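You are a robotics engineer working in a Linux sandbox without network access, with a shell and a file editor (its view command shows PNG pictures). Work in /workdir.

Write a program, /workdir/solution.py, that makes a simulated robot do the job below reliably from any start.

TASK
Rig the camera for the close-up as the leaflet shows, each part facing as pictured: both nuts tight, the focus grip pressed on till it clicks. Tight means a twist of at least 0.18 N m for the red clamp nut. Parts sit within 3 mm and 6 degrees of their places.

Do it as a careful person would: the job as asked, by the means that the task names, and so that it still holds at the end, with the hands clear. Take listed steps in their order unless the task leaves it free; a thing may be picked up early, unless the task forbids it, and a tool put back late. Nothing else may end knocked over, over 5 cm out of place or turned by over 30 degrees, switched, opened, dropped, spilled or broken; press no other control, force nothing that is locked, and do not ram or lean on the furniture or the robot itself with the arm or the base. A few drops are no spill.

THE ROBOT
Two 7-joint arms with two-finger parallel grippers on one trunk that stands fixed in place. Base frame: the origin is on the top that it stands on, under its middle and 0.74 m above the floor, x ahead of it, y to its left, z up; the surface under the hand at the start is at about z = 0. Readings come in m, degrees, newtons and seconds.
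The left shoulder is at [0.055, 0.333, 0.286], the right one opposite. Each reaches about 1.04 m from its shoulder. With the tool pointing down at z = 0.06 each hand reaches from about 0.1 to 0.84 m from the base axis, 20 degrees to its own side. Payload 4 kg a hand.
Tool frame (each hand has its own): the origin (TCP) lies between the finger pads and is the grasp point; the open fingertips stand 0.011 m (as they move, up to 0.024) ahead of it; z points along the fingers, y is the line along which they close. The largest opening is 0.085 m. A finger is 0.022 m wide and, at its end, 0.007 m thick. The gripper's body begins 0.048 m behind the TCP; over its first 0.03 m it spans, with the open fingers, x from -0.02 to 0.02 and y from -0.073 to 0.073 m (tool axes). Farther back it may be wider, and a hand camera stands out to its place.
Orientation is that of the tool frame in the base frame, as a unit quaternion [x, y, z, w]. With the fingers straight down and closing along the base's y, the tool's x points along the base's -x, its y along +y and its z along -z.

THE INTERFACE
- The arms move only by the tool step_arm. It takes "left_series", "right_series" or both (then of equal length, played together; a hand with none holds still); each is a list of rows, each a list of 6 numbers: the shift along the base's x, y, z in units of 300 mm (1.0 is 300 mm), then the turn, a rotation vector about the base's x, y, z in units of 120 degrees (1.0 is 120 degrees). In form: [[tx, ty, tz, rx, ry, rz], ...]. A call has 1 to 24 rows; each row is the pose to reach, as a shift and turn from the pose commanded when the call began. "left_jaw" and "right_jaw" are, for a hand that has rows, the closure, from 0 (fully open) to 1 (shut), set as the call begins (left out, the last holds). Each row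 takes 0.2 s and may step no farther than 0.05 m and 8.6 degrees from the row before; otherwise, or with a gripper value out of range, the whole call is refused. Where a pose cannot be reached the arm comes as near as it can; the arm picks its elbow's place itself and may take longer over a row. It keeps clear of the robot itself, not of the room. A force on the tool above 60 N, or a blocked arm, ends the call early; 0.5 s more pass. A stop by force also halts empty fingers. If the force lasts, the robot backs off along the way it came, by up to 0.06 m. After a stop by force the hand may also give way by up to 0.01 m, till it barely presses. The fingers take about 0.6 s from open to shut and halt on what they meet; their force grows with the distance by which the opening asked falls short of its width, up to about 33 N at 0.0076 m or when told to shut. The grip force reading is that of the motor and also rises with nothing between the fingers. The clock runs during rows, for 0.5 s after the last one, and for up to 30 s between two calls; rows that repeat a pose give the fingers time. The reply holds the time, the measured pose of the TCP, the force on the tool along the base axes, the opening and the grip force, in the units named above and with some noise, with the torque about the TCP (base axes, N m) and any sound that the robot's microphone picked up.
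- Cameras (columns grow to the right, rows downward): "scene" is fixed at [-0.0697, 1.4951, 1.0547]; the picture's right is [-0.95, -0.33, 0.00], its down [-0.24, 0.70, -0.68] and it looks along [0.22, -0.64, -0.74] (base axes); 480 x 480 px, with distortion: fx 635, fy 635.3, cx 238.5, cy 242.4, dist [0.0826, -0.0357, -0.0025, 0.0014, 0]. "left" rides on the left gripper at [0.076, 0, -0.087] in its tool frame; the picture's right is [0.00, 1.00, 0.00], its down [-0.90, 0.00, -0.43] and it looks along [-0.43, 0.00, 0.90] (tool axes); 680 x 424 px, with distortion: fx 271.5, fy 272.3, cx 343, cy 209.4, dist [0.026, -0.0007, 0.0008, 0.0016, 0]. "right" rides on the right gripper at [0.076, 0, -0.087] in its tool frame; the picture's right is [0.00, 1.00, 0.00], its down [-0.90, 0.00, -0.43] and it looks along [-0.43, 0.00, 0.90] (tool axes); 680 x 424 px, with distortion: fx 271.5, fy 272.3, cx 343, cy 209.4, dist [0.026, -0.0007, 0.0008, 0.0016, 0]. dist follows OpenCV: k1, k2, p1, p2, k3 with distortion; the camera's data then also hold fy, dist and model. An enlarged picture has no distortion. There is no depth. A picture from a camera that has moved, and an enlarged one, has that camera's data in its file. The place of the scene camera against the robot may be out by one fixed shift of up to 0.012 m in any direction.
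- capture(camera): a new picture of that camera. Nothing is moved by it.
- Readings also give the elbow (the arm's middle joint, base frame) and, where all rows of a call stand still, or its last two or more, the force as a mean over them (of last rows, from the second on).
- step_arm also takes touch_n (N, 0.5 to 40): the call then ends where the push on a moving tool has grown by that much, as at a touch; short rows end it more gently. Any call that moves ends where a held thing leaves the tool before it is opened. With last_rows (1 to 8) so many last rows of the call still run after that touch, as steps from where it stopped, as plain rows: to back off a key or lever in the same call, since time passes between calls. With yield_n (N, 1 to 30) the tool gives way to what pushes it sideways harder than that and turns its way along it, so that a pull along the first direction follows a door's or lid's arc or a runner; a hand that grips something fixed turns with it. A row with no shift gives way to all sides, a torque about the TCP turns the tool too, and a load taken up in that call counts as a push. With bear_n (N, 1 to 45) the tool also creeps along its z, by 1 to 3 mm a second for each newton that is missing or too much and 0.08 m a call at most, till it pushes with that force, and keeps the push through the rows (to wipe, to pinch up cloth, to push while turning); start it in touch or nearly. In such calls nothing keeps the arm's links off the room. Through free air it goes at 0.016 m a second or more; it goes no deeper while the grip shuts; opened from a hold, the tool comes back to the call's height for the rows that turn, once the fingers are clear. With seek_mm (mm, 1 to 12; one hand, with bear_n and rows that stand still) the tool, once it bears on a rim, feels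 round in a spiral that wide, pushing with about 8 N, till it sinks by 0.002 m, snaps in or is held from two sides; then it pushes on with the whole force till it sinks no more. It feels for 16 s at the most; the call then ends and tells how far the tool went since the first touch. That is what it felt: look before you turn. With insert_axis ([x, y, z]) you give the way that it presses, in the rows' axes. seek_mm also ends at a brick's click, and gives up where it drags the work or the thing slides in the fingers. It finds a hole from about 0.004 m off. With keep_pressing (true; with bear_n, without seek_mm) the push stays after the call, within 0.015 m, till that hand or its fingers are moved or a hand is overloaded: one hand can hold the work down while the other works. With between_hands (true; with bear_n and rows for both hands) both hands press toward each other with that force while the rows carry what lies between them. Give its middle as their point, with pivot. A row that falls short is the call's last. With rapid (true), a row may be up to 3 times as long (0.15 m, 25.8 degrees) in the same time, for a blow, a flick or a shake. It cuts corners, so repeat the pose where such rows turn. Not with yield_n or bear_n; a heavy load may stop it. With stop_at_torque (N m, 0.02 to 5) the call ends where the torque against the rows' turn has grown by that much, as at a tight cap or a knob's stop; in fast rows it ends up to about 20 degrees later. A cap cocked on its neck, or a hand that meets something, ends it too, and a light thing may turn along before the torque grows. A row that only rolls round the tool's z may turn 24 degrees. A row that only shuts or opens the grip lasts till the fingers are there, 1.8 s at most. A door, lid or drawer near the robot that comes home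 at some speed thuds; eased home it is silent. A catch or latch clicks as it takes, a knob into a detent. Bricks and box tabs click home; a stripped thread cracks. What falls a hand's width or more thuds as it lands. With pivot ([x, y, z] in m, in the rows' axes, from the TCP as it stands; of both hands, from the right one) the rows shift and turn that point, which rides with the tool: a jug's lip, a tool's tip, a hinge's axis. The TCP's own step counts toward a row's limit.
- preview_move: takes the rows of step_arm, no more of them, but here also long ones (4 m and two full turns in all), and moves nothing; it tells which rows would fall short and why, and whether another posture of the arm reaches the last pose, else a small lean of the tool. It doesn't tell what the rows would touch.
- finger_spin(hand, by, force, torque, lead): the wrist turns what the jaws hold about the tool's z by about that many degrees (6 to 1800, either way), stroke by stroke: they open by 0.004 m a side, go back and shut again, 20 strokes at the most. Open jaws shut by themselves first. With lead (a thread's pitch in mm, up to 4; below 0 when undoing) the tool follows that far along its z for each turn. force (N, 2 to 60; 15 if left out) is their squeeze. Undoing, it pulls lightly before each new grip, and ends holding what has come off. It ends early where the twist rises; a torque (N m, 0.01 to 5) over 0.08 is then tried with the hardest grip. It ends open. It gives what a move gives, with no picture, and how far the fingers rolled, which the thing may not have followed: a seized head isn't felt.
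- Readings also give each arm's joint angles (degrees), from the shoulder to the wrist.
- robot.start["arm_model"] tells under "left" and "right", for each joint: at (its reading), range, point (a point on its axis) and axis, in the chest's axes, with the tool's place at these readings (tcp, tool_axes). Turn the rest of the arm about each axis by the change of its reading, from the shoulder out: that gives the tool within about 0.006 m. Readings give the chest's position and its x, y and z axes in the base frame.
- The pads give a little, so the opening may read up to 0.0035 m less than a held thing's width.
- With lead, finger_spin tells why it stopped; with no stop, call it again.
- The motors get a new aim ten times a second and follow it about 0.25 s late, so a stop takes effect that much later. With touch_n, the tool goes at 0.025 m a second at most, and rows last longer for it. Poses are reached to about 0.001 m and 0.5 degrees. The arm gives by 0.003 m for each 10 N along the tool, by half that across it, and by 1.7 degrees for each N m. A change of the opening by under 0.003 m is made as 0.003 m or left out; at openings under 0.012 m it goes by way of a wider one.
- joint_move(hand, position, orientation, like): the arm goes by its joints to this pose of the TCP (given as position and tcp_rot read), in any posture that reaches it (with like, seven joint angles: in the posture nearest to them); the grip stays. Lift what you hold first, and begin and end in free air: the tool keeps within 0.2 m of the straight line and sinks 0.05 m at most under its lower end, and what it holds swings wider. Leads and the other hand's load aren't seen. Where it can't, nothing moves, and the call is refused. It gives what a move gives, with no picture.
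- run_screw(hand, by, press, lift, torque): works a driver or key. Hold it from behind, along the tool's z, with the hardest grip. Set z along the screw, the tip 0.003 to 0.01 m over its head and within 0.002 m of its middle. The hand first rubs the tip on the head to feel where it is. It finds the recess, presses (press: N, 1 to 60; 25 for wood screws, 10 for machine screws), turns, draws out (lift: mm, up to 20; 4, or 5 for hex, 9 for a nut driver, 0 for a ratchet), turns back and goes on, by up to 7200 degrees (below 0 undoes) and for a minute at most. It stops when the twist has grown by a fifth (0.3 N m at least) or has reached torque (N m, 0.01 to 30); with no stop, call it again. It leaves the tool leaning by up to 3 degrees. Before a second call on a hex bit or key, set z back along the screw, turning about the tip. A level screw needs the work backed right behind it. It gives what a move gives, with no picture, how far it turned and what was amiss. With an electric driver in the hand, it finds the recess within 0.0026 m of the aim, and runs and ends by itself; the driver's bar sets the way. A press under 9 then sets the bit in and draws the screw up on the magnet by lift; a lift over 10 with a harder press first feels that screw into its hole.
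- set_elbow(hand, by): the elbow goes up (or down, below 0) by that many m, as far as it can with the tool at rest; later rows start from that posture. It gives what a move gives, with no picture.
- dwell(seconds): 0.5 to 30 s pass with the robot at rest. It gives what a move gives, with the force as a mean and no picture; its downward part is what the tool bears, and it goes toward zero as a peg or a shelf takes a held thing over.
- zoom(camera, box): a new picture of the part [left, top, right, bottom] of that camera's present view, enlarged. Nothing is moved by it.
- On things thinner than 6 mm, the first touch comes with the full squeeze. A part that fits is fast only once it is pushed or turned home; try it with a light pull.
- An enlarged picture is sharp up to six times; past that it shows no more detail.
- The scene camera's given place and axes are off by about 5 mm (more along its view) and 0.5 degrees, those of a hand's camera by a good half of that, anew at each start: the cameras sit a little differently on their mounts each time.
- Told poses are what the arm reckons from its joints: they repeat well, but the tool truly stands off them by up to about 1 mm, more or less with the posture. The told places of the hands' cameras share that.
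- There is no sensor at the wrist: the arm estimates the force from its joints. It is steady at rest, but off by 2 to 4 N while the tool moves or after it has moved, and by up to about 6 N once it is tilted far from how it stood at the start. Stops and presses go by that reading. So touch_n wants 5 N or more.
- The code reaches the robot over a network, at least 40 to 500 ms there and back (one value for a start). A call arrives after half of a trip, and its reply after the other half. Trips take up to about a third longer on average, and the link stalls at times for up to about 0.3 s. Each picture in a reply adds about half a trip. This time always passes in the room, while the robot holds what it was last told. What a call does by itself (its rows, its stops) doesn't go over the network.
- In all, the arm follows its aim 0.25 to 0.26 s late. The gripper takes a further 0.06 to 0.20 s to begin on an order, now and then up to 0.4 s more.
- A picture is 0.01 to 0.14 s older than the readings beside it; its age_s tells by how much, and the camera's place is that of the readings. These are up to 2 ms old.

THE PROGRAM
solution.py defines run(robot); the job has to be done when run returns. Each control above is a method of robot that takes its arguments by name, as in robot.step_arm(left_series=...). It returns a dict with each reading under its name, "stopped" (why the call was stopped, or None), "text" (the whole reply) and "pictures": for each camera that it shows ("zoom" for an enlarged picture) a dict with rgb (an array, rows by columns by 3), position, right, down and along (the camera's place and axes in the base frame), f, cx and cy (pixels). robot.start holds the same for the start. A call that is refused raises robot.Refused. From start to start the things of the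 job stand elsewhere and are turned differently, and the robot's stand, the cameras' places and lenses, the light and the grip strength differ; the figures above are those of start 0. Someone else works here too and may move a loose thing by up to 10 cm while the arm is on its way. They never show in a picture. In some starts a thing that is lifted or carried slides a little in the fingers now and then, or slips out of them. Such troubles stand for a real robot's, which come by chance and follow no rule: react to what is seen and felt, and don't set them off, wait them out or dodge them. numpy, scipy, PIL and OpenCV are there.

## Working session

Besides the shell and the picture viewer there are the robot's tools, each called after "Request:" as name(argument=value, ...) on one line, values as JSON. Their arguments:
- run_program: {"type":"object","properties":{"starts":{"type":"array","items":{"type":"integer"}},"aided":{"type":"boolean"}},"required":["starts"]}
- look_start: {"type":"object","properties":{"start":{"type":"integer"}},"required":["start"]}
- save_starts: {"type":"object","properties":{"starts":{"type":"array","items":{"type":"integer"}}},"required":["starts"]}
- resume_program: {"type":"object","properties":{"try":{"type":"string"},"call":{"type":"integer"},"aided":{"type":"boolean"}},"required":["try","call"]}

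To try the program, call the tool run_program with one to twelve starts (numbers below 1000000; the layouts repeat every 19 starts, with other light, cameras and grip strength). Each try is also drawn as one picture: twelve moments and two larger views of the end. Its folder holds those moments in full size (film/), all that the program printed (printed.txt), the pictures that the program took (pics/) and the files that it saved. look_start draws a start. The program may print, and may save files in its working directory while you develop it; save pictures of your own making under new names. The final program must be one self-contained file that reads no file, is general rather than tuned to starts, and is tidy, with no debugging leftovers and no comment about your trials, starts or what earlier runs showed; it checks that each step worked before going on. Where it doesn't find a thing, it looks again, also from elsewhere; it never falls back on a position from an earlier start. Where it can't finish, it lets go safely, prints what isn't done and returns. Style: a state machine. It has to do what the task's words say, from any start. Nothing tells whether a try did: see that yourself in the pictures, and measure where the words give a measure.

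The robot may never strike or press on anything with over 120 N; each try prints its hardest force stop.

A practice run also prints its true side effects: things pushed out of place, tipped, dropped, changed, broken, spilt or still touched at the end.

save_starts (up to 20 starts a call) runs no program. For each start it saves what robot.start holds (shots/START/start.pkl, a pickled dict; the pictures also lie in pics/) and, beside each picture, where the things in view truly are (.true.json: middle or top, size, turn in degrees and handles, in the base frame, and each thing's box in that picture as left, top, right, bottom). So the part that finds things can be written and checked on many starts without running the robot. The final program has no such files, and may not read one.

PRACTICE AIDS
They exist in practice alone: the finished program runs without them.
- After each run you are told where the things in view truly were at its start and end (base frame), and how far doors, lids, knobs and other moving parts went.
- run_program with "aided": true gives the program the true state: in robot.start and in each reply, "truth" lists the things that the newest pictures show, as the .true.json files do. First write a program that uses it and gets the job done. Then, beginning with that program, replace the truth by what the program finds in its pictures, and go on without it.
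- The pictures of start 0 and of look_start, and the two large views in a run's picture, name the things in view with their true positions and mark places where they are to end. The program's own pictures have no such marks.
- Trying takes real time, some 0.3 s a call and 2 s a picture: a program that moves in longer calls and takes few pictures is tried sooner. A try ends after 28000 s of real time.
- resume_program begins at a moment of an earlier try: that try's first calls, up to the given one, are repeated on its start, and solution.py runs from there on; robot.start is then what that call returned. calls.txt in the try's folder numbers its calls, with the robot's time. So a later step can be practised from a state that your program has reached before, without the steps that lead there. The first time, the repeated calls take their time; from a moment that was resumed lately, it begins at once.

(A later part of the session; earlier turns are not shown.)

Request:
resume_program(try="015_start9", call=188)

```text
start 9: the program ran to its end; ended at 585 s after 19 calls; force stops 0; side effects: none; picture: runs/020_start9/film.png
truly, at the start (base frame, m): camera sled middle [0.343, 0.071, 0.032], turned -88.0 degrees; carbon rod middle [0.453, 0.06, 0.013], turned -90.0 degrees; rod clamp middle [0.174, -0.058, 0.006], turned -162.0 degrees; carbon rod middle [0.498, 0.06, 0.013], turned -90.0 degrees; rod clamp middle [0.3, -0.281, 0.006], turned 155.0 degrees; film camera middle [0.132, 0.198, 0.041], turned -48.0 degrees; macro lens middle [0.335, 0.393, 0.025], turned -150.0 degrees; filter hood middle [0.549, 0.329, 0.039], turned 97.0 degrees; orange lens filter middle [0.485, -0.14, 0.047], turned -90.0 degrees; green lens filter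 middle [0.485, -0.18, 0.047], turned -90.0 degrees; memory cartridge middle [0.485, -0.26, 0.022], turned -90.0 degrees; camera battery middle [0.443, 0.288, 0.025], turned 150.0 degrees; accessory bar middle [0.307, -0.161, 0.013], turned -83.0 degrees; little monitor middle [0.196, 0.055, 0.026], turned -129.0 degrees; camera microphone middle [0.093, -0.102, 0.021], turned -118.0 degrees; camera floodlight middle [0.395, -0.309, 0.023], turned -101.0 degrees
truly, at the end (base frame, m): camera sled middle [0.343, 0.071, 0.032], turned -88.0 degrees; carbon rod middle [0.39, 0.073, 0.03], turned 92.0 degrees; rod clamp middle [0.355, 0.206, 0.043], turned -89.0 degrees; carbon rod middle [0.33, 0.071, 0.03], turned 92.0 degrees; film camera middle [0.132, 0.198, 0.041], turned -48.0 degrees; macro lens middle [0.335, 0.393, 0.025], turned -150.0 degrees; filter hood middle [0.549, 0.329, 0.039], turned 97.0 degrees; orange lens filter middle [0.485, -0.14, 0.047], turned -90.0 degrees; green lens filter middle [0.485, -0.18, 0.047], turned -90.0 degrees; memory cartridge middle [0.485, -0.26, 0.022], turned -90.0 degrees; camera battery middle [0.443, 0.288, 0.025], turned 150.0 degrees; accessory bar middle [0.307, -0.161, 0.013], turned -83.0 degrees; little monitor middle [0.196, 0.055, 0.026], turned -129.0 degrees; camera microphone middle [0.093, -0.102, 0.021], turned -118.0 degrees; camera floodlight middle [0.395, -0.309, 0.023], turned -101.0 degrees; white diffuser middle [0.485, -0.22, 0.034], turned -90.0 degrees
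home t=336.8 p=[354.4 202.7  78.2] F=[0.2, -1.3, 0.3] T=[0.15, 0.04, -0.01] w=0.0403 q=[62.3, 52.5, 3.0, 66.8, -3.0, 60.7, 3.0] 
spin t=386.6 p=[354.9 204.9  81. ] F=[-0.3, 0.7, 0.1] T=[0.01, 0.0, -0.22] w=0.0431 q=[76.4, 55.3, 32.8, 66.9, -28.6, 65.4, -161.3] fingers rolled: 720.0 | strokes: 5
home t=387.5 p=[354.1 202.7  78.2] F=[-0.6, -1.0, 0.0] T=[0.14, -0.15, -0.09] w=0.0431 q=[75.8, 55.3, 32.3, 67.3, -29.0, 65.4, -160.6] 
spin t=446.4 p=[355.2 205.2  81.7] F=[0.9, 1.3, -0.6] T=[-0.27, 0.15, -0.12] w=0.0431 q=[75.8, 54.7, 31.3, 67.3, -27.4, 64.5, -161.4] fingers rolled: 720.0 | strokes: 5
home t=447.3 p=[355.2 202.2  77.7] F=[0.1, 0.9, -1.3] T=[-0.1, 0.07, -0.07] w=0.0431 q=[75.0, 55.2, 30.9, 66.8, -27.7, 65.4, -160.9] 
spin t=506.2 p=[355.  204.5  80.6] F=[-0.2, 1.7, -0.4] T=[0.08, -0.16, -0.12] w=0.044 q=[75.4, 54.7, 30.7, 67.2, -27.0, 64.6, -161.1] fingers rolled: 720.0 | strokes: 5
home t=507.1 p=[354.8 202.3  77.5] F=[-0.9, 0.9, -0.6] T=[0.16, -0.12, -0.1] w=0.044 q=[75.0, 54.8, 30.4, 67.6, -27.3, 64.4, -160.6] 
spin t=528.4 p=[355.2 204.4  79.3] F=[-1.3, -0.4, -2.3] T=[0.06, -0.11, 0.01] w=0.044 q=[72.3, 53.4, 23.5, 67.8, -20.9, 62.1, -134.5] fingers rolled: 90.0 | strokes: 2
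home t=529.3 p=[355.  202.2  77.2] F=[-0.7, 1.1, -1.0] T=[-0.13, 0.17, -0.03] w=0.044 q=[71.6, 53.8, 23.2, 67.3, -21.2, 63.0, -134.1] 
spin t=552.6 p=[356.8 202.5  79.2] F=[0.1, 0.1, -0.6] T=[0.13, -0.06, 0.0] w=0.044 q=[69.0, 53.0, 17.7, 67.3, -16.4, 61.8, -114.7] fingers rolled: 57.0 | strokes: 3 | stopped: the twist at the wrist rose to the torque asked for
home t=553.5 p=[354.8 203.1  78.1] F=[-0.1, -0.4, 0.2] T=[0.23, 0.08, -0.03] w=0.044 q=[69.3, 53.3, 17.9, 66.8, -16.2, 62.4, -115.1] 
spin t=584.7 p=[355.3 204.7  79.1] F=[0.0, 1.2, -2.5] T=[-0.05, -0.07, -0.09] w=0.0445 q=[71.6, 53.8, 23.0, 66.8, -20.9, 63.2, -135.0] fingers rolled: 63.0 | strokes: 4 | stopped: the twist at the wrist rose to the torque asked for
```

```bash
cd /workdir; ls; ls w w/src; wc -l w/src/*.py
```

```text
data
pics
runs
shots
solution.py
start0
w
w:
a.png
b.png
base.py
build.sh
dbg.py
exp_survey.py
exp_t.py
fit2.py
fit3.py
fit4.py
fitdims.py
ld.py
models0.py
mont.py
o1.txt
o2.txt
o3.txt
rect.py
scenes0.png
scenes1.png
show.py
src
t_bench.py
t_map.py
t_plan.py
t_sweep.py
t_sweep2.py
tri.py

w/src:
10_geometry.py
20_parts.py
30_vision.py
40_bench.py
50_arm.py
60_planner.py
70_pilot.py
80_job.py
  208 w/src/10_geometry.py
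  185 w/src/20_parts.py
  347 w/src/30_vision.py
  164 w/src/40_bench.py
  209 w/src/50_arm.py
  224 w/src/60_planner.py
  146 w/src/70_pilot.py
  216 w/src/80_job.py
 1699 total
```

```bash
cd /workdir; cat w/src/10_geometry.py w/src/20_parts.py
```

```text
import math
from dataclasses import dataclass, replace
from functools import cached_property, lru_cache

import cv2
import numpy as np
from scipy.spatial import cKDTree
from scipy.spatial.transform import Rotation

MM = 0.001
UP = np.array([0.0, 0.0, 1.0])
DARK, METAL, WHITE, RED, YELLOW, TEAL, PURPLE, GREEN, ORANGE, BLUE, SLATE, HOLE, CHROME, SCREEN = range(14)


# ---------------------------------------------------------------- poses and solids

def pose(x=0.0, y=0.0, z=0.0, yaw=0.0):
    """A 4 x 4 pose: a shift in metres and a turn about z in degrees."""
    c, s = math.cos(math.radians(yaw)), math.sin(math.radians(yaw))
    return np.array([[c, -s, 0, x], [s, c, 0, y], [0, 0, 1, z], [0, 0, 0, 1.0]])


def shift(vector):
    return pose(*vector)


def turn(axis, degrees):
    result = np.eye(4)
    result[:3, :3] = Rotation.from_rotvec(np.asarray(axis, float) * degrees, degrees=True).as_matrix()
    return result


def inverse(frame):
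    result = np.eye(4)
    result[:3, :3] = frame[:3, :3].T
    result[:3, 3] = -frame[:3, :3].T @ frame[:3, 3]
    return result


def apply(frame, points):
    return np.asarray(points) @ frame[:3, :3].T + frame[:3, 3]


def nudged(frame, step):
    """The frame shifted by step[:3] and turned about its own origin by the rotation vector step[3:]."""
    result = frame.copy()
    result[:3, :3] = Rotation.from_rotvec(step[3:6]).as_matrix() @ frame[:3, :3]
    result[:3, 3] += step[:3]
    return result


def difference(start, end):
    """The step with which `nudged` takes start to end."""
    spin = Rotation.from_matrix(end[:3, :3] @ start[:3, :3].T).as_rotvec()
    return np.r_[end[:3, 3] - start[:3, 3], spin]


def apart(first, second):
    """Distance (m) and angle (degrees) between two poses."""
    step = difference(first, second)
    return np.linalg.norm(step[:3]), math.degrees(np.linalg.norm(step[3:]))


def yaw_of(frame):
    return math.degrees(math.atan2(frame[1, 0], frame[0, 0]))


def wrap(degrees):
    return (degrees + 180.0) % 360.0 - 180.0


def unit(vectors):
    return vectors / np.maximum(np.linalg.norm(vectors, axis=-1, keepdims=True), 1e-12)


def box(x, y, z, tint, taper=(0, 0)):
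    """A convex solid as two rings of corners (mm); the taper narrows the top."""
    def ring(height, dx, dy):
        x0, x1, y0, y1 = x[0] + dx, x[1] - dx, y[0] + dy, y[1] - dy
        return [(x0, y0, height), (x1, y0, height), (x1, y1, height), (x0, y1, height)]
    return np.array(ring(z[0], 0, 0), float), np.array(ring(z[1], *taper), float), tint


def drum(axis, middle, radius, span, tint, end_radius=None, sides=24):
    """A cylinder or cone along x (axis 0) or z (axis 2); middle holds the two other coordinates."""
    angles = np.arange(sides) * 2 * math.pi / sides

    def ring(r, at):
        a, b, c = middle[0] + r * np.cos(angles), middle[1] + r * np.sin(angles), np.full(sides, float(at))
        return np.stack([c, a, b] if axis == 0 else [a, b, c], axis=1)
    return ring(radius, span[0]), ring(end_radius or radius, span[1]), tint


def both(half):
    return (-half, half)


class Shape:
    """A rigid thing made of convex solids, in its own frame; its edges are rounded by `fillet` mm."""

    def __init__(self, solids, fillet=0.0):
        self.fillet = fillet * MM
        self.rings = [(low * MM, high * MM) for low, high, _ in solids]
        normals, offsets, tints, starts, edges, bounds = [], [], [], [], [], []
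        for low, high, tint in solids:
            low, high, n, first = low * MM, high * MM, len(low), len(normals)
            corners = np.vstack([low, high])
            faces = [np.array([low[i], low[(i + 1) % n], high[(i + 1) % n], high[i]]) for i in range(n)]
            for face in faces + [low, high]:
                spokes = face - face.mean(0)
                normal = unit(np.cross(spokes, np.roll(spokes, -1, 0)).sum(0) * 1e12)
                normal *= np.sign(normal @ (face.mean(0) - corners.mean(0)))
                normals.append(normal)
                offsets.append(normal @ face.mean(0))
                tints.append(tint)
            for i in range(n):
                j = (i + 1) % n
                edges.append((low[i], high[i], first + (i - 1) % n, first + i, n > 8))
                edges.append((low[i], low[j], first + i, first + n, False))
                edges.append((high[i], high[j], first + i, first + n + 1, False))
            starts.append(first)
            bounds.append((corners.min(0), corners.max(0)))
        self.normals, self.offsets, self.tints = np.array(normals), np.array(offsets), np.array(tints)
        self.starts, self.bounds = np.array(starts), np.array(bounds)
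        self.tails, self.heads, self.left, self.right, self.smooth = (np.array(v) for v in zip(*edges))
        self.low, self.high = self.bounds[:, 0].min(0), self.bounds[:, 1].max(0)
        self.middle = (self.low + self.high) / 2
        self.radius = np.linalg.norm(self.high - self.low) / 2
        self.corners = np.stack(np.meshgrid(*zip(self.low, self.high)), -1).reshape(-1, 3)

    def distance(self, points):
        """A lower bound on each point's distance from the shape, below zero inside it."""
        return np.maximum.reduceat(points @ self.normals.T - self.offsets, self.starts, axis=1).min(1)

    def skin(self, spacing):
        """Points spread over the surface of the solids."""
        points = []
        for low, high in self.rings:
            ring = np.hstack([low, high])
            lengths = np.r_[0, np.cumsum(np.linalg.norm(np.roll(low, -1, 0) - low, axis=1))]
            marks = np.arange(0, lengths[-1], spacing)
            if len(low) <= 8:
                marks = np.r_[marks, lengths[:-1]]
            ring = np.stack([np.interp(marks, lengths, np.r_[column, column[0]]) for column in ring.T], 1)
            rows = int(np.linalg.norm(high - low, axis=1).max() / spacing) + 2
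            points += [ring[:, :3] + (ring[:, 3:] - ring[:, :3]) * t for t in np.linspace(0, 1, rows)]
            for cap in (ring[:, :3], ring[:, 3:]):
                rows = int(np.linalg.norm(cap - cap.mean(0), axis=1).min() / spacing) + 1
                points += [cap.mean(0) + (cap - cap.mean(0)) * t for t in np.arange(rows) / rows]
        points = np.vstack(points)
        return points[np.unique(np.round(points / spacing * 2), axis=0, return_index=True)[1]]

    @cached_property
    def probe(self):
        """Points spread over the faces, away from the edges, for checking colours."""
        random, points = np.random.default_rng(0), []
        for low, high in self.rings:
            after, later = np.roll(low, -1, 0), np.roll(high, -1, 0)
            hubs = [np.tile(ring.mean(0), (len(low), 1)) for ring in (low, high)]
            for a, b, c in ((low, after, high), (after, later, high), (hubs[0], low, after), (hubs[1], high, later)):
                areas = np.linalg.norm(np.cross(b - a, c - a), axis=1) * 90 / self.radius ** 2
                index = np.repeat(np.arange(len(a)), (areas + random.random(len(a))).astype(int))
                mix = random.dirichlet((1.5, 1.5, 1.5), len(index))
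                points.append(a[index] * mix[:, :1] + b[index] * mix[:, 1:2] + c[index] * mix[:, 2:])
        return np.vstack(points)

    def cast(self, eye, rays):
        """For unit rays from the eye: the distance to the first hit (inf if none) and the face hit."""
        depth, face = np.full(len(rays), np.inf), np.zeros(len(rays), int)
        near = np.linalg.norm(np.cross(rays, self.middle - eye), axis=1) < self.radius + MM
        if near.any():
            slope = rays[near] @ self.normals.T
            reach = (self.offsets - self.normals @ eye) / np.where(np.abs(slope) < 1e-9, 1e-9, slope)
            entering = np.where(slope <= -1e-9, reach, -np.inf)
            enter = np.maximum.reduceat(entering, self.starts, axis=1)
            leave = np.minimum.reduceat(np.where(slope > -1e-9, reach, np.inf), self.starts, axis=1)
            enter[(enter > leave) | (enter < 0)] = np.inf
            solid = enter.argmin(1)
            depth[near] = enter.min(1)
            own = np.searchsorted(self.starts, np.arange(len(self.normals)), 'right') - 1 == solid[:, None]
            face[near] = np.where(own, entering, -np.inf).argmax(1)
        return depth, face

    def outline(self, eye, spacing):
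        """Points on the edges that can be seen from the eye, with their directions."""
        facing = self.normals @ eye > self.offsets
        a, b = facing[self.left], facing[self.right]
        chosen = np.flatnonzero(np.where(self.smooth, a != b, a | b) & (self.tints[self.left] < CHROME))
        lengths = np.linalg.norm(self.heads - self.tails, axis=1)[chosen]
        marks = np.arange(spacing / 2, lengths.sum(), spacing)
        index = np.searchsorted(np.cumsum(lengths), marks)
        share = 1 - (np.cumsum(lengths)[index] - marks) / lengths[index]
        edge = chosen[index]
        along = self.heads[edge] - self.tails[edge]
        points = self.tails[edge] + along * share[:, None]
        rays, distance = unit(points - eye), np.linalg.norm(points - eye, axis=1)
        aside = unit(np.cross(along, rays)) * 0.15 * MM
        depth, face = self.cast(eye, np.vstack([rays, unit(points + aside - eye), unit(points - aside - eye)]))
        (own, one, two), (_, face1, face2) = np.minimum(depth, 9).reshape(3, -1), face.reshape(3, -1)
        seam = ((np.abs(one - two) < 2 * MM) & (self.tints[face1] == self.tints[face2])
                & ((self.normals[face1] * self.normals[face2]).sum(1) > 0.95))
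        keep = (own > distance - 0.3 * MM) & ~seam
        left, right = self.normals[self.left[edge]], self.normals[self.right[edge]]
        outward = np.where((a != b)[edge, None], unit(aside), unit(left + right))
        outward *= np.sign((outward * (left + right)).sum(1))[:, None]
        inset = np.maximum((outward * (left + right)).sum(1) - 1, 0) * (np.abs((left * right).sum(1)) < 0.1)
        inset *= self.tints[self.left[edge]] != HOLE
        return (points - outward * (inset * self.fillet)[:, None])[keep], unit(along[keep])


# ---------------------------------------------------------------- the kit (all sizes in mm)
# The sled's x runs from the camera toward the hood; its focus block is on the -y side.

def span(sign, a, b):
    return sorted((sign * a, sign * b))


def tenon(x, y, z):
    return [box(x, y, (z[0], z[1] - 2), METAL), box(x, y, (z[1] - 2, z[1]), METAL, (1.2, 1.2))]


def opening(x, y, top):
    return box(x, y, (top - 1, top + 0.05), HOLE)


def pin(middle, radius, z):
    return [drum(2, middle, radius, (z[0], z[1] - 1), METAL, sides=12),
            drum(2, middle, radius, (z[1] - 1, z[1]), METAL, radius - 1, sides=12)]


def sled_shape():
    solids = [box(both(154.5), both(50), (0, 15), DARK), box((1, 39), (-85.7, -49), (0, 29.7), DARK),
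              *pin((20, -68), 4.1, (29.7, 42.3)), box((26, 40.2), both(12), (15, 53.4), METAL),
              box((62, 98.2), both(19), (15, 37.8), METAL), *tenon((71.9, 88.2), both(12.1), (37.8, 47.2)),
              box((-83.1, -17), both(19), (15, 39.8), METAL), *tenon((-70.2, -29.8), both(8.1), (39.8, 52.3))]
    for end in (-1, 1):
        saddle = span(end, 123, 147.3)
        solids += [box(span(end, 147.3, 154.2), both(50), (15, 45.9), METAL), box(saddle, both(50), (15, 22.3), METAL),
                   *pin((end * STUD, 0), 3, (34.2, 64.2))]
        for y in (both(22), (38, 50), (-50, -38)):
            solids += [box(saddle, y, (22.3, 31.2), METAL), box(saddle, y, (31.2, 34.2), METAL, (0, 1.9))]
    return Shape(solids, 0.7)


def camera_shape():
    solids = [box(both(35), both(29), (0, 71.8), DARK), opening((-31.1, -8.9), both(19.1), 71.8),
              opening((-3.2, 2.1), both(12.6), 71.8), *tenon((14.9, 27.1), both(12.1), (71.8, 81)),
              box((35, 46.1), both(29.1), (4, 9), METAL), box((-28, 8), (-29.05, -28), (45, 65), SCREEN)]
    for side in (-1, 1):
        solids += [box((35, 46.1), span(side, 25.6, 29.1), (9, 50), METAL),
                   box((39.8, 46.1), span(side, 19.6, 25.6), (9, 50), METAL)]
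    return Shape(solids, 0.9)


def floodlight_shape():
    solids = [box(both(14), both(27), (0, 46), TEAL), box((14, 22.8), both(27), (0, 7), TEAL)]
    for side in (-1, 1):
        solids += [box((14, 22.8), span(side, 22.6, 27), (7, 46), TEAL),
                   box((19.2, 22.8), span(side, 19, 22.6), (7, 46), TEAL)]
    return Shape(solids, 0.7)


def lens_shape():
    rings = [(25, -31.1, -28, METAL), (19.1, -28, -20, CHROME), (24, -20, 24, DARK), (24, 24, 27.2, YELLOW),
             (24, 27.2, 32, DARK)]
    return Shape([drum(0, (0, 0), radius, (a, b), tint, sides=32) for radius, a, b, tint in rings])


def card_rack_shape():
    cuts = (-80, -63.6, -56.4, -23.6, -16.4, 17.2, 22.8, 57.2, 62.8, 80)
    return Shape([box(both(80), both(33), (0, 4), SLATE)]
                 + [box(cuts[i:i + 2], both(33), (4, 19.7), SLATE) for i in range(0, 10, 2)], 0.3)


def sloped(foot, top, half, height, tint):
    """A solid whose extent in x changes from foot to top."""
    return box(foot, both(half), (0, 0), tint)[0], box(top, both(half), (height, height), tint)[0], tint


def trunk_shape():
    pole = drum(2, (0, 0), 19, (110, 0), DARK, sides=8)[0], drum(2, (-170, 0), 24, (800, 0), DARK, sides=8)[0], DARK
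    return Shape([drum(2, (0, 0), 46, (0, 55), DARK, sides=12), drum(2, (0, 0), 36, (55, 92), DARK, sides=12),
                  box((-110, 73), both(27), (92, 122), DARK), pole])


def plain(x, y, height, tint, fillet, *extras):
    return Shape([box(both(x / 2), both(y / 2), (0, height), tint), *extras], fillet)


STUD = 134.7
SHAPES = {
    'sled': sled_shape(),
    'rod': Shape([drum(0, (0, 0), 7.4, both(146), DARK)]),
    'clamp': plain(24, 90, 12, METAL, 0.3, drum(2, (0, 0), 3.7, (11, 12.05), HOLE, sides=16)),
    'nut': Shape([drum(2, (0, 0), 8, (0, 5), CHROME, sides=12), drum(2, (0, 0), 14.3, (5, 18.2), RED),
                  drum(2, (0, 0), 3.2, (17, 18.25), HOLE, sides=16)], 0.5),
    'grip': Shape([drum(2, (0, 0), 15.6, (0, 20.4), WHITE)]),
    'camera': camera_shape(),
    'lens': lens_shape(),
    'cartridge': plain(4.1, 24, 36, BLUE, 0.1),
    'battery': plain(21, 37, 50, YELLOW, 0.3),
    'hood': plain(48, 76, 78, DARK, 1.0, *(opening(span(s, 8.3, 15.7), both(31), 78) for s in (-1, 1))),
    'green': plain(6, 60, 85, GREEN, 0.5),
    'orange': plain(6, 60, 85, ORANGE, 0.5),
    'bar': plain(26, 156, 14, METAL, 0.4, *(solid for y in (-60, 0, 60)
                                            for solid in tenon(both(5), (y - 5, y + 5), (14, 25.2)))),
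    'floodlight': floodlight_shape(),
    'microphone': Shape([box(both(12.1), both(12.1), (0, 18), DARK), drum(0, (0, 29), 9, (-30, -4.3), CHROME),
                         drum(0, (0, 29), 12, (-4.3, 28.5), PURPLE), drum(0, (0, 29), 12, (28.5, 34), PURPLE, 8)], 1.3),
    'monitor': plain(68, 22, 52, DARK, 1.6, box(both(30), (-11.05, -10), (5, 47), SCREEN)),
    'diffuser': plain(4.2, 44, 60, WHITE, 0.1),
    'card rack': card_rack_shape(),
    'rod rack': Shape([box(span(end, 92, 108.2), both(40.3), (0, 11.6), SLATE) for end in (-1, 1)]
                      + [box(both(92), both(5.9), (0, 4.2), SLATE)], 0.3),
    'leaflet': Shape([sloped((0, 3), (149, 152), 210, 262, WHITE)]),
    'leaflet stand': Shape([sloped((0, 193), (149, 155), 211, 264, WHITE)]),
    'trunk': trunk_shape(),
    'column': Shape([drum(2, (0, 0), 48, (0, 190), WHITE, sides=16), drum(2, (0, 0), 62, (190, 340), WHITE, sides=16)]),
}


@dataclass(frozen=True)
class Hold:
    """A way to grip a part: closing along its y (across 0) or its x (across 90), with sizes in mm."""
    across: float
    width: float
    tips: float
    spot: tuple = (0, 0)
    cost: float = 0.0


@dataclass(frozen=True)
class Kind:
    """How a part is told apart and handled; heights are in mm.

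    period: its look repeats every so many degrees about z (0 for a round one)
    proof: the least score that counts as having found it
    rest: its origin's height where it lies ready
    guide: how far above its seat the guides begin
    drop: how far above its seat it is let go
    pitch: how far the hand may lean while fitting it
    """
    period: int
    proof: float
    holds: tuple = ()
    rest: float = 0.0
    guide: float = 0.0
    drop: float = 0.0
    pitch: float = 36.0


def card(thickness, width, height, exposed, guide, proof):
    holds = (Hold(90, thickness, height - exposed), Hold(0, width, height - exposed, cost=6))
    return Kind(180, proof, holds, rest=4, guide=guide)


KINDS = {
    'sled': Kind(360, 0.33),
    'card rack': Kind(180, 0.3),
    'rod rack': Kind(180, 0.33),
    'rod': Kind(180, 0.5, (Hold(0, 14.8, -4.5, (-2, 0)),), rest=13.6, guide=24, pitch=24),
    'camera': Kind(360, 0.35, (Hold(0, 58, 42, (-1, 0)), Hold(0, 58, 56, (-1, 0), 0.6), Hold(90, 70, 56, cost=2)), guide=13),
    'hood': Kind(180, 0.45, (Hold(90, 48, 65), Hold(0, 76, 52, cost=0.4), Hold(90, 48, 45, cost=0.1)), guide=10),
    'lens': Kind(360, 0.35, (Hold(0, 48, -9, (2, 0)),), rest=24.7, guide=60),
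    'bar': Kind(180, 0.35, (Hold(90, 26, 3, (0, 27)), Hold(90, 26, 3, (0, -27))), guide=10, pitch=24),
    'floodlight': Kind(360, 0.3, (Hold(0, 54, 22, (1, 0)), Hold(90, 36.8, 26, (4.4, 0), 2)), guide=12, drop=0.7),
    'battery': Kind(180, 0.4, (Hold(0, 37, 35), Hold(90, 21, 30, cost=1)), guide=31),
    'microphone': Kind(360, 0.38, (Hold(0, 24, 9),), guide=12, drop=0.4),
    'monitor': Kind(360, 0.45, (Hold(0, 22, 28), Hold(90, 68, 28, cost=0.6)), guide=12, drop=0.7),
    'clamp': Kind(180, 0.42, (Hold(90, 24, 4.5, cost=0.1), Hold(90, 24, 2)), guide=27, drop=5.8, pitch=0),
    'grip': Kind(0, 0.42, (Hold(0, 31, 5),), guide=13, pitch=0),
    'nut': Kind(0, 0.4, (Hold(0, 28.6, 6.5),), guide=15, pitch=0),
    'green': card(6, 60, 85, 16, 66, 0.3),
    'orange': card(6, 60, 85, 16, 66, 0.33),
    'cartridge': card(4.1, 24, 36, 15, 17, 0.23),
    'diffuser': card(4.2, 44, 60, 16, 40, 0.26),
}
CARDS = ('green', 'orange', 'cartridge', 'diffuser')

# The leaflet's steps in their order: the part, what it sits on, and where in that thing's frame.
LEAFLET = [
    ('rod', 'sled', (0, 30, 29.8)), ('rod', 'sled', (0, -30, 29.8)),
    ('clamp', 'sled', (-134.5, 0, 37.3)), ('clamp', 'sled', (134.5, 0, 37.3)),
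    ('nut', 'sled', (-STUD, 0, 49.3)), ('nut', 'sled', (STUD, 0, 49.3)), ('grip', 'sled', (20, -68, 30)),
    ('camera', 'sled', (-50, 0, 39.8)),
    ('lens', 'camera', (66.9, 0, 37.6)),
    ('cartridge', 'camera', (-0.55, 0, 55.8)), ('battery', 'camera', (-20, 0, 41.8)),
    ('hood', 'sled', (80, 0, 37.8)),
    ('orange', 'hood', (-12, 0, 13)), ('green', 'hood', (12, 0, 13)),
    ('bar', 'camera', (21, 0, 71.8)),
    ('microphone', 'bar', (0, 0, 14)), ('floodlight', 'bar', (0, 60, 14)), ('monitor', 'bar', (0, -60, 14)),
    ('diffuser', 'floodlight', (16.6, 0, 7)),
]
```

```bash
cd /workdir; cat w/src/30_vision.py
```

```text
# ---------------------------------------------------------------- pictures and fitting

HUES = {RED: (2, 14, 0.4), YELLOW: (55, 22, 0.2), TEAL: (182, 16, 0.25), PURPLE: (286, 18, 0.25),
        GREEN: (128, 28, 0.25), ORANGE: (25, 14, 0.4), BLUE: (220, 14, 0.35), SLATE: (214, 16, 0.13)}
ON_TABLE = np.array([0.03, 0.03, 0.0002, 0.001, 0.001, 0.5])
TABLE_POINTS = np.stack(np.meshgrid(np.arange(0, 0.52, 0.012), np.arange(-0.6, 1.1, 0.012), [0]), -1).reshape(-1, 3)


def ramp(values, zero, one):
    return np.clip((values - zero) / (one - zero), 0, 1)


def likeness(colours, tint):
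    """How well colours (rows by columns by 3, relative to the table's grey) suit a tint, from 0 to 1."""
    hue, saturation, value = np.moveaxis(cv2.cvtColor(colours.astype(np.float32), cv2.COLOR_RGB2HSV), -1, 0)
    saturation = saturation * value / (value + 0.1)
    if tint in HUES:
        middle, spread, least = HUES[tint]
        return ramp(np.abs(wrap(hue - middle)), spread * 1.4, spread * 0.7) * ramp(saturation, least * 0.6, least * 1.2)
    if tint == SCREEN:
        return ramp(value, 0.5, 0.8)
    zero, one = {DARK: (0.95, 0.6), HOLE: (0.9, 0.5), METAL: (0.7, 1.3), WHITE: (0.9, 1.3), CHROME: (0, 1.2)}[tint]
    return ramp(value, zero, one) * ramp(saturation, 0.32, 0.18)


def sample(image, pixels):
    return cv2.remap(image, pixels.astype(np.float32), None, cv2.INTER_LINEAR, borderMode=cv2.BORDER_CONSTANT)


def structure(image, blur):
    """The colour structure tensor (xx, xy, yy) of an image, relative to its local brightness."""
    image = cv2.GaussianBlur(image.astype(np.float32), (0, 0), blur)
    level = cv2.blur(cv2.blur(image.mean(2), (15, 15)), (15, 15))[..., None] + 25
    gx, gy = (cv2.Sobel(image, cv2.CV_32F, dx, 1 - dx) * ((blur + 0.6) / 8) / level for dx in (1, 0))
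    third = np.full((1, 3), 1 / 3, np.float32)
    return np.dstack([cv2.transform(product, third) for product in (gx * gx, gx * gy, gy * gy)])


def edge_strength(tensor, nx, ny):
    """How strong an edge with this normal is, less what points the other way."""
    xx, xy, yy = np.moveaxis(tensor, -1, 0)
    across = xx * (nx * nx) + xy * (2 * nx * ny) + yy * (ny * ny)
    return np.sqrt(np.maximum(across, 0)) - 1.5 * np.sqrt(np.maximum(xx + yy - across, 0))


class View:
    """An undistorted picture with its camera's pose (x right, y down, z along the view)."""

    def __init__(self, rgb, frame, f, cx, cy, blockers=()):
        self.rgb, self.frame, self.f, self.centre = rgb, frame, f, np.array([cx, cy])
        self.size = np.array(rgb.shape[1::-1])
        self.blockers = list(blockers)
        self.tensors = {}

    @property
    def eye(self):
        return self.frame[:3, 3]

    @cached_property
    def grey(self):
        """The table's colour in this picture."""
        points = TABLE_POINTS[self.sees(TABLE_POINTS)]
        colours = sample(self.rgb, self.project(points)[None])[0] if len(points) else np.zeros((0, 3))
        colours = colours[(np.ptp(colours, axis=1) < 0.3 * colours.max(1)) & (colours.min(1) > 70)]
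        return np.median(colours, 0).astype(np.float32) if len(colours) > 8 else np.full(3, 150, np.float32)

    @cached_property
    def open_area(self):
        """A coarse mask (one cell for 4 x 4 pixels) of what no blocker hides."""
        pixels = np.stack(np.meshgrid(*(np.arange(1.5, n, 4) for n in self.size)), -1)
        rays, free = self.rays(pixels.reshape(-1, 2)), np.ones(pixels.shape[:2], bool)
        for shape, frame in self.blockers:
            free &= np.isinf(shape.cast(apply(inverse(frame), self.eye), rays @ frame[:3, :3])[0]).reshape(free.shape)
        return cv2.erode(np.float32(free), np.ones((3, 3)), borderValue=0)

    def project(self, points):
        local = (points - self.eye) @ self.frame[:3, :3]
        return local[..., :2] / np.maximum(local[..., 2:], 1e-6) * self.f + self.centre

    def rays(self, pixels):
        local = (np.asarray(pixels, float) - self.centre) / self.f
        return unit(np.concatenate([local, np.ones_like(local[..., :1])], -1) @ self.frame[:3, :3].T)

    def inside(self, pixels, margin=2):
        return ((pixels > margin) & (pixels < self.size - 1 - margin)).all(-1)

    def sees(self, points, others=()):
        """Which points are in the picture and not behind a blocker or one of the (shape, pose) pairs."""
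        seen = self.inside(self.project(points))
        seen[seen] = ~hidden(self.eye, points[seen], self.blockers + list(others))
        return seen

    def tensor(self, blur):
        if blur not in self.tensors:
            self.tensors[blur] = structure(self.rgb, blur)
        return self.tensors[blur]


def hidden(eye, points, solids):
    """Which points lie behind one of the (shape, pose) pairs as seen from the eye."""
    result = np.zeros(len(points), bool)
    if not len(points):
        return result
    rays, distance = unit(points - eye), np.linalg.norm(points - eye, axis=1)
    for shape, frame in solids:
        toward = apply(frame, shape.middle) - eye
        if toward @ toward - (rays @ toward).max() ** 2 < shape.radius ** 2:
            result |= shape.cast(apply(inverse(frame), eye), rays @ frame[:3, :3])[0] < distance - 0.6 * MM
    return result


@dataclass
class Edges:
    """Model edge points in one view and the picture's edges near each; offsets are in metres."""
    view: View
    points: np.ndarray
    normals: np.ndarray
    offsets: np.ndarray
    weights: np.ndarray
    pixel: float

    @property
    def matched(self):
        tolerance = max(1.2 * self.pixel, 0.45 * MM)
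        return np.minimum((self.weights * (np.abs(self.offsets) < tolerance)).max(1) * 2, 1)


def find_edges(view, shape, frame, reach, others=()):
    if not view.inside(view.project(apply(frame, np.vstack([shape.corners, shape.middle]))), -60).any():
        return None
    pixel = np.linalg.norm(apply(frame, shape.middle) - view.eye) / view.f
    points, along = shape.outline(apply(inverse(frame), view.eye), max(2.5 * pixel, shape.radius / 70))
    points, along = apply(frame, points), along @ frame[:3, :3].T
    seen = view.sees(points, others)
    points, along = points[seen], along[seen]
    if not len(points):
        return None
    normals = unit(np.cross(along, points - view.eye))
    pixels = view.project(points)
    tangent = unit(view.project(points + along * MM) - pixels)
    across = tangent[:, ::-1] * [1, -1]
    per_metre = ((view.project(points + normals * MM) - pixels) * across).sum(1) / MM
    blur = 1.6 if reach > 14 * pixel else 0.8
    half = int(min(max(reach / pixel, 4), 90) / blur) + 1
    steps = np.arange(-half, half + 1) * blur
    line = pixels[:, None] + across[:, None] * steps[None, :, None]
    strength = np.mean([edge_strength(sample(view.tensor(blur), line + tangent[:, None] * k * blur),
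                                      across[:, :1], across[:, 1:]) for k in (-2, 0, 2)], axis=0)
    before, at, after = strength[:, :-2], strength[:, 1:-1], strength[:, 2:]
    peak = (at > before) & (at >= after) & (at > 0.006)
    fine = (before - after) / (2 * np.minimum(before - 2 * at + after, -1e-9))
    weights = np.where(peak, at ** 2 / (at ** 2 + 0.03 ** 2) + np.minimum(at, 0.3), 0)
    offsets = (steps[1:-1] + np.where(peak, fine, 0) * blur) / per_metre[:, None]
    best = np.argsort(-weights, axis=1)[:, :6]
    return Edges(view, points, normals, *(np.take_along_axis(v, best, 1) for v in (offsets, weights)), pixel)


def solve_edges(found, slopes, prior_slopes, prior_gaps, reach):
    """The parameter step that lays the model edges on the picture's, matching ever more strictly."""
    slopes = np.vstack(slopes)
    offsets, weights = (np.vstack([getattr(e, key) for e in found]) for key in ('offsets', 'weights'))
    floor = np.concatenate([np.full(len(e.points), max(0.8 * e.pixel, 0.22 * MM)) for e in found])
    step = np.zeros(slopes.shape[1])
    for spread in np.geomspace(reach / 2, max(reach / 8, 0.2 * MM), 8):
        sigma = np.maximum(spread, floor)
        gaps = offsets - (slopes @ step)[:, None]
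        match = weights * np.exp(-0.5 * (gaps / sigma[:, None]) ** 2)
        match /= match.sum(1, keepdims=True) + 0.15
        trust = 1 / (6 * floor) ** 2
        normal = (slopes.T * (match.sum(1) * trust)) @ slopes + prior_slopes.T @ prior_slopes
        step = np.linalg.solve(normal, slopes.T @ ((match * offsets).sum(1) * trust) + prior_slopes.T @ prior_gaps)
    return step


def shrinking(reach):
    """Ever smaller search distances, ending near a millimetre."""
    return np.geomspace(reach, min(reach, 1.2 * MM), 2 + int(math.log2(max(reach / (2 * MM), 1))))


def slopes_about(edges, origin):
    return np.c_[edges.normals, np.cross(edges.points - origin, edges.normals)]


def edges_of(pieces, frame, views, reach, others):
    """The edges of a rigid set of (shape, pose within the frame) pieces, which may hide each other."""
    placed = [(shape, frame @ offset) for shape, offset in pieces]
    found = (find_edges(view, *piece, reach, placed[:i] + placed[i + 1:] + list(others))
             for view in views for i, piece in enumerate(placed))
    return [edges for edges in found if edges]


def fit(pieces, start, views, reach, slack=ON_TABLE, others=(), axes=np.eye(3)):
    """The pose near `start` that suits the pictures' edges; slack is its freedom along and about the axes."""
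    frame, prior = start, np.kron(np.eye(2), axes.T) / np.asarray(slack)[:, None]
    for distance in shrinking(reach):
        found = edges_of(pieces, frame, views, distance, others)
        if found:
            slopes = [slopes_about(e, frame[:3, 3]) for e in found]
            frame = nudged(frame, solve_edges(found, slopes, prior, prior @ difference(frame, start), distance))
    return frame


def calibrate(pieces, frame, views, correction, reach, others=()):
    """Fits a thing on the table and the camera's seat on the hand together, and corrects the views."""
    start = frame
    prior = np.diag(1 / np.r_[ON_TABLE, [2.5 * MM] * 3, [math.radians(0.35)] * 3])
    for distance in [reach, *shrinking(reach), 1.2 * MM]:
        found = edges_of(pieces, frame, views, distance, others)
        if not found:
            break
        slopes = [np.c_[slopes_about(e, frame[:3, 3]),
                        -slopes_about(e, e.view.eye) @ np.kron(np.eye(2), e.view.frame[:3, :3])] for e in found]
        gaps = np.r_[difference(frame, start), difference(correction, np.eye(4))]
        step = solve_edges(found, slopes, prior, prior @ gaps, distance)
        frame, change = nudged(frame, step[:6]), nudged(np.eye(4), step[6:])
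        correction = correction @ change
        for view in views:
            view.frame = view.frame @ change
    return frame, correction


def alone(shape):
    return [(shape, np.eye(4))]


@dataclass
class Verdict:
    """How well pictures bear out a pose: the shares of edges and colours found, and how much was in view."""
    edges: float = 0.0
    colours: float = 0.0
    extent: float = 0.0

    @property
    def score(self):
        return self.edges * (0.3 + 0.7 * self.colours) * self.extent / (self.extent + 0.1)


def judge(shape, frame, views, others=()):
    edges, colours, weights, extent = [], {}, [], 0.0
    skin = apply(frame, shape.probe)
    for view in views:
        found = find_edges(view, shape, frame, MM, others)
        if found is None:
            continue
        rays = unit(skin - view.eye)
        depth, face = shape.cast(apply(inverse(frame), view.eye), rays @ frame[:3, :3])
        front = np.abs(depth - np.linalg.norm(skin - view.eye, axis=1)) < MM
        seen = front & view.sees(skin, others)
        if not seen.any():
            continue
        share = seen.sum() / front.sum()
        extent += share
        edges.append(found.matched.mean())
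        weights.append(share ** 2 / max(found.pixel, MM))
        observed, tints = sample(view.rgb, view.project(skin[seen])[None]) / view.grey, shape.tints[face[seen]]
        for tint in set(tints):
            colours.setdefault(tint, []).append(likeness(observed[:, tints == tint], tint)[0])
    if not edges:
        return Verdict()
    colours = [np.concatenate(values) for values in colours.values()]
    return Verdict(np.average(edges, weights=weights),
                   np.average([c.mean() for c in colours], weights=[len(c) ** 0.5 for c in colours]), extent)


class Sweep:
    """Pictures laid over each other on level planes, where a thing's upper edges coincide at their height."""
    CELL, LAYER, BINS = 2.5 * MM, 4 * MM, 8

    def __init__(self, views, low, high, border=0.09):
        self.views, self.pad = views, int(border / self.CELL) + 2
        self.origin = np.asarray(low[:2]) - self.pad * self.CELL
        count = ((np.asarray(high[:2]) - low[:2]) / self.CELL).astype(int) + 2 * self.pad
        self.grid = np.stack(np.meshgrid(*(np.arange(n) for n in count)), -1) * self.CELL + self.origin
        self.maps = {}

    def flattened(self, layer):
        """Each view's colours on the plane, with a weight for how well it sees each cell."""
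        x, y = self.origin
        for view in self.views:
            plane = np.array([[self.CELL, 0, x], [0, self.CELL, y], [0, 0, layer * self.LAYER]])
            plane[:, 2] -= view.eye
            lens = np.array([[view.f, 0, view.centre[0]], [0, view.f, view.centre[1]], [0, 0, 1]])
            onto = lens @ view.frame[:3, :3].T @ plane
            flags, size = cv2.INTER_LINEAR | cv2.WARP_INVERSE_MAP, self.grid.shape[1::-1]
            coarse = np.array([[0.25, 0, -0.375], [0, 0.25, -0.375], [0, 0, 1]])
            weight = cv2.warpPerspective(view.open_area, coarse @ onto, size, flags=flags)
            offset = np.float32(self.grid - view.eye[:2])
            weight *= (offset @ view.frame[:2, 2] + plane[2, 2] * view.frame[2, 2] > 0)
            weight /= (1 + (offset ** 2).sum(-1) / plane[2, 2] ** 2) ** 1.5
            if weight.any():
                yield cv2.warpPerspective(view.rgb, onto, size, flags=flags, borderMode=cv2.BORDER_REPLICATE), weight, view

    def prepare(self, layer, tints):
        tints = [tint for tint in tints if (layer, tint) not in self.maps]
        channels = [] if (layer, -1) in self.maps else list(range(-self.BINS, 0))
        if not tints + channels:
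            return
        sums = {key: np.zeros(self.grid.shape[:2], np.float32) for key in tints + channels}
        total = np.full(self.grid.shape[:2], 0.1, np.float32)
        for image, weight, view in self.flattened(layer):
            total += weight
            for tint in tints:
                sums[tint] += likeness(image / view.grey, tint) * weight
            tensor = structure(image, 0.6) if channels else None
            for channel in channels:
                angle = channel * math.pi / self.BINS
                strength = np.maximum(edge_strength(tensor, math.cos(angle), math.sin(angle)), 0)
                sums[channel] += strength / (strength + 0.04) * weight
        for key, values in sums.items():
            self.maps[layer, key] = cv2.dilate(values / total, np.ones((3, 3))) if key < 0 else values / total

    def tally(self, points, channels):
        """For each place of the origin, the mean of the maps under the points."""
        rows, columns = np.array(self.grid.shape[:2]) - 2 * self.pad
        total = np.zeros((rows, columns), np.float32)
        cells = np.clip(np.round(points[:, :2] / self.CELL).astype(int) + self.pad, 0, 2 * self.pad)
        for (i, j), z, channel in zip(cells, points[:, 2], channels):
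            total += self.maps[round(z / self.LAYER), channel][j:j + rows, i:i + columns]
        return total / len(points)

    def search(self, shape, resting, period, count):
        """The likeliest poses of a shape in a resting pose whose look repeats every `period` degrees."""
        above = apply(inverse(resting), UP * 6)
        rim, along = shape.outline(above, shape.radius / 12)
        rim, along = apply(resting, rim), along @ resting[:3, :3].T
        rim, along = rim[np.abs(along[:, 2]) < 0.7], along[np.abs(along[:, 2]) < 0.7]
        rays = unit(shape.probe - above)
        depth, face = shape.cast(above, rays)
        top = np.flatnonzero(np.abs(depth - np.linalg.norm(shape.probe - above, axis=1)) < MM)
        top = top[::len(top) // 40 + 1]
        patches, tints = apply(resting, shape.probe[top]), shape.tints[face[top]]
        for layer in {round(z / self.LAYER) for z in np.r_[rim[:, 2], patches[:, 2]]}:
            self.prepare(layer, set(tints[np.round(patches[:, 2] / self.LAYER) == layer]))
        yaws = np.arange(0, period, min(15, math.degrees(2.2 * self.CELL / shape.radius)))
        best, best_yaw = 0, 0
        for yaw in yaws:
            spin = pose(yaw=yaw)
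            bins = np.round((np.arctan2(along[:, 1], along[:, 0]) + math.radians(yaw + 90)) / math.pi * self.BINS)
            scores = (self.tally(apply(spin, rim), bins.astype(int) % self.BINS - self.BINS)
                      * (0.15 + self.tally(apply(spin, patches), tints)))
            best, best_yaw = np.maximum(best, scores), np.where(scores > best, yaw, best_yaw)
        peaks = np.argwhere(best == cv2.dilate(best, np.ones((9, 9))))
        peaks = peaks[np.argsort(-best[tuple(peaks.T)])[:count]]
        return [(float(best[j, i]), pose(*self.grid[j + self.pad, i + self.pad], 0, best_yaw[j, i]) @ resting)
                for j, i in peaks]
```

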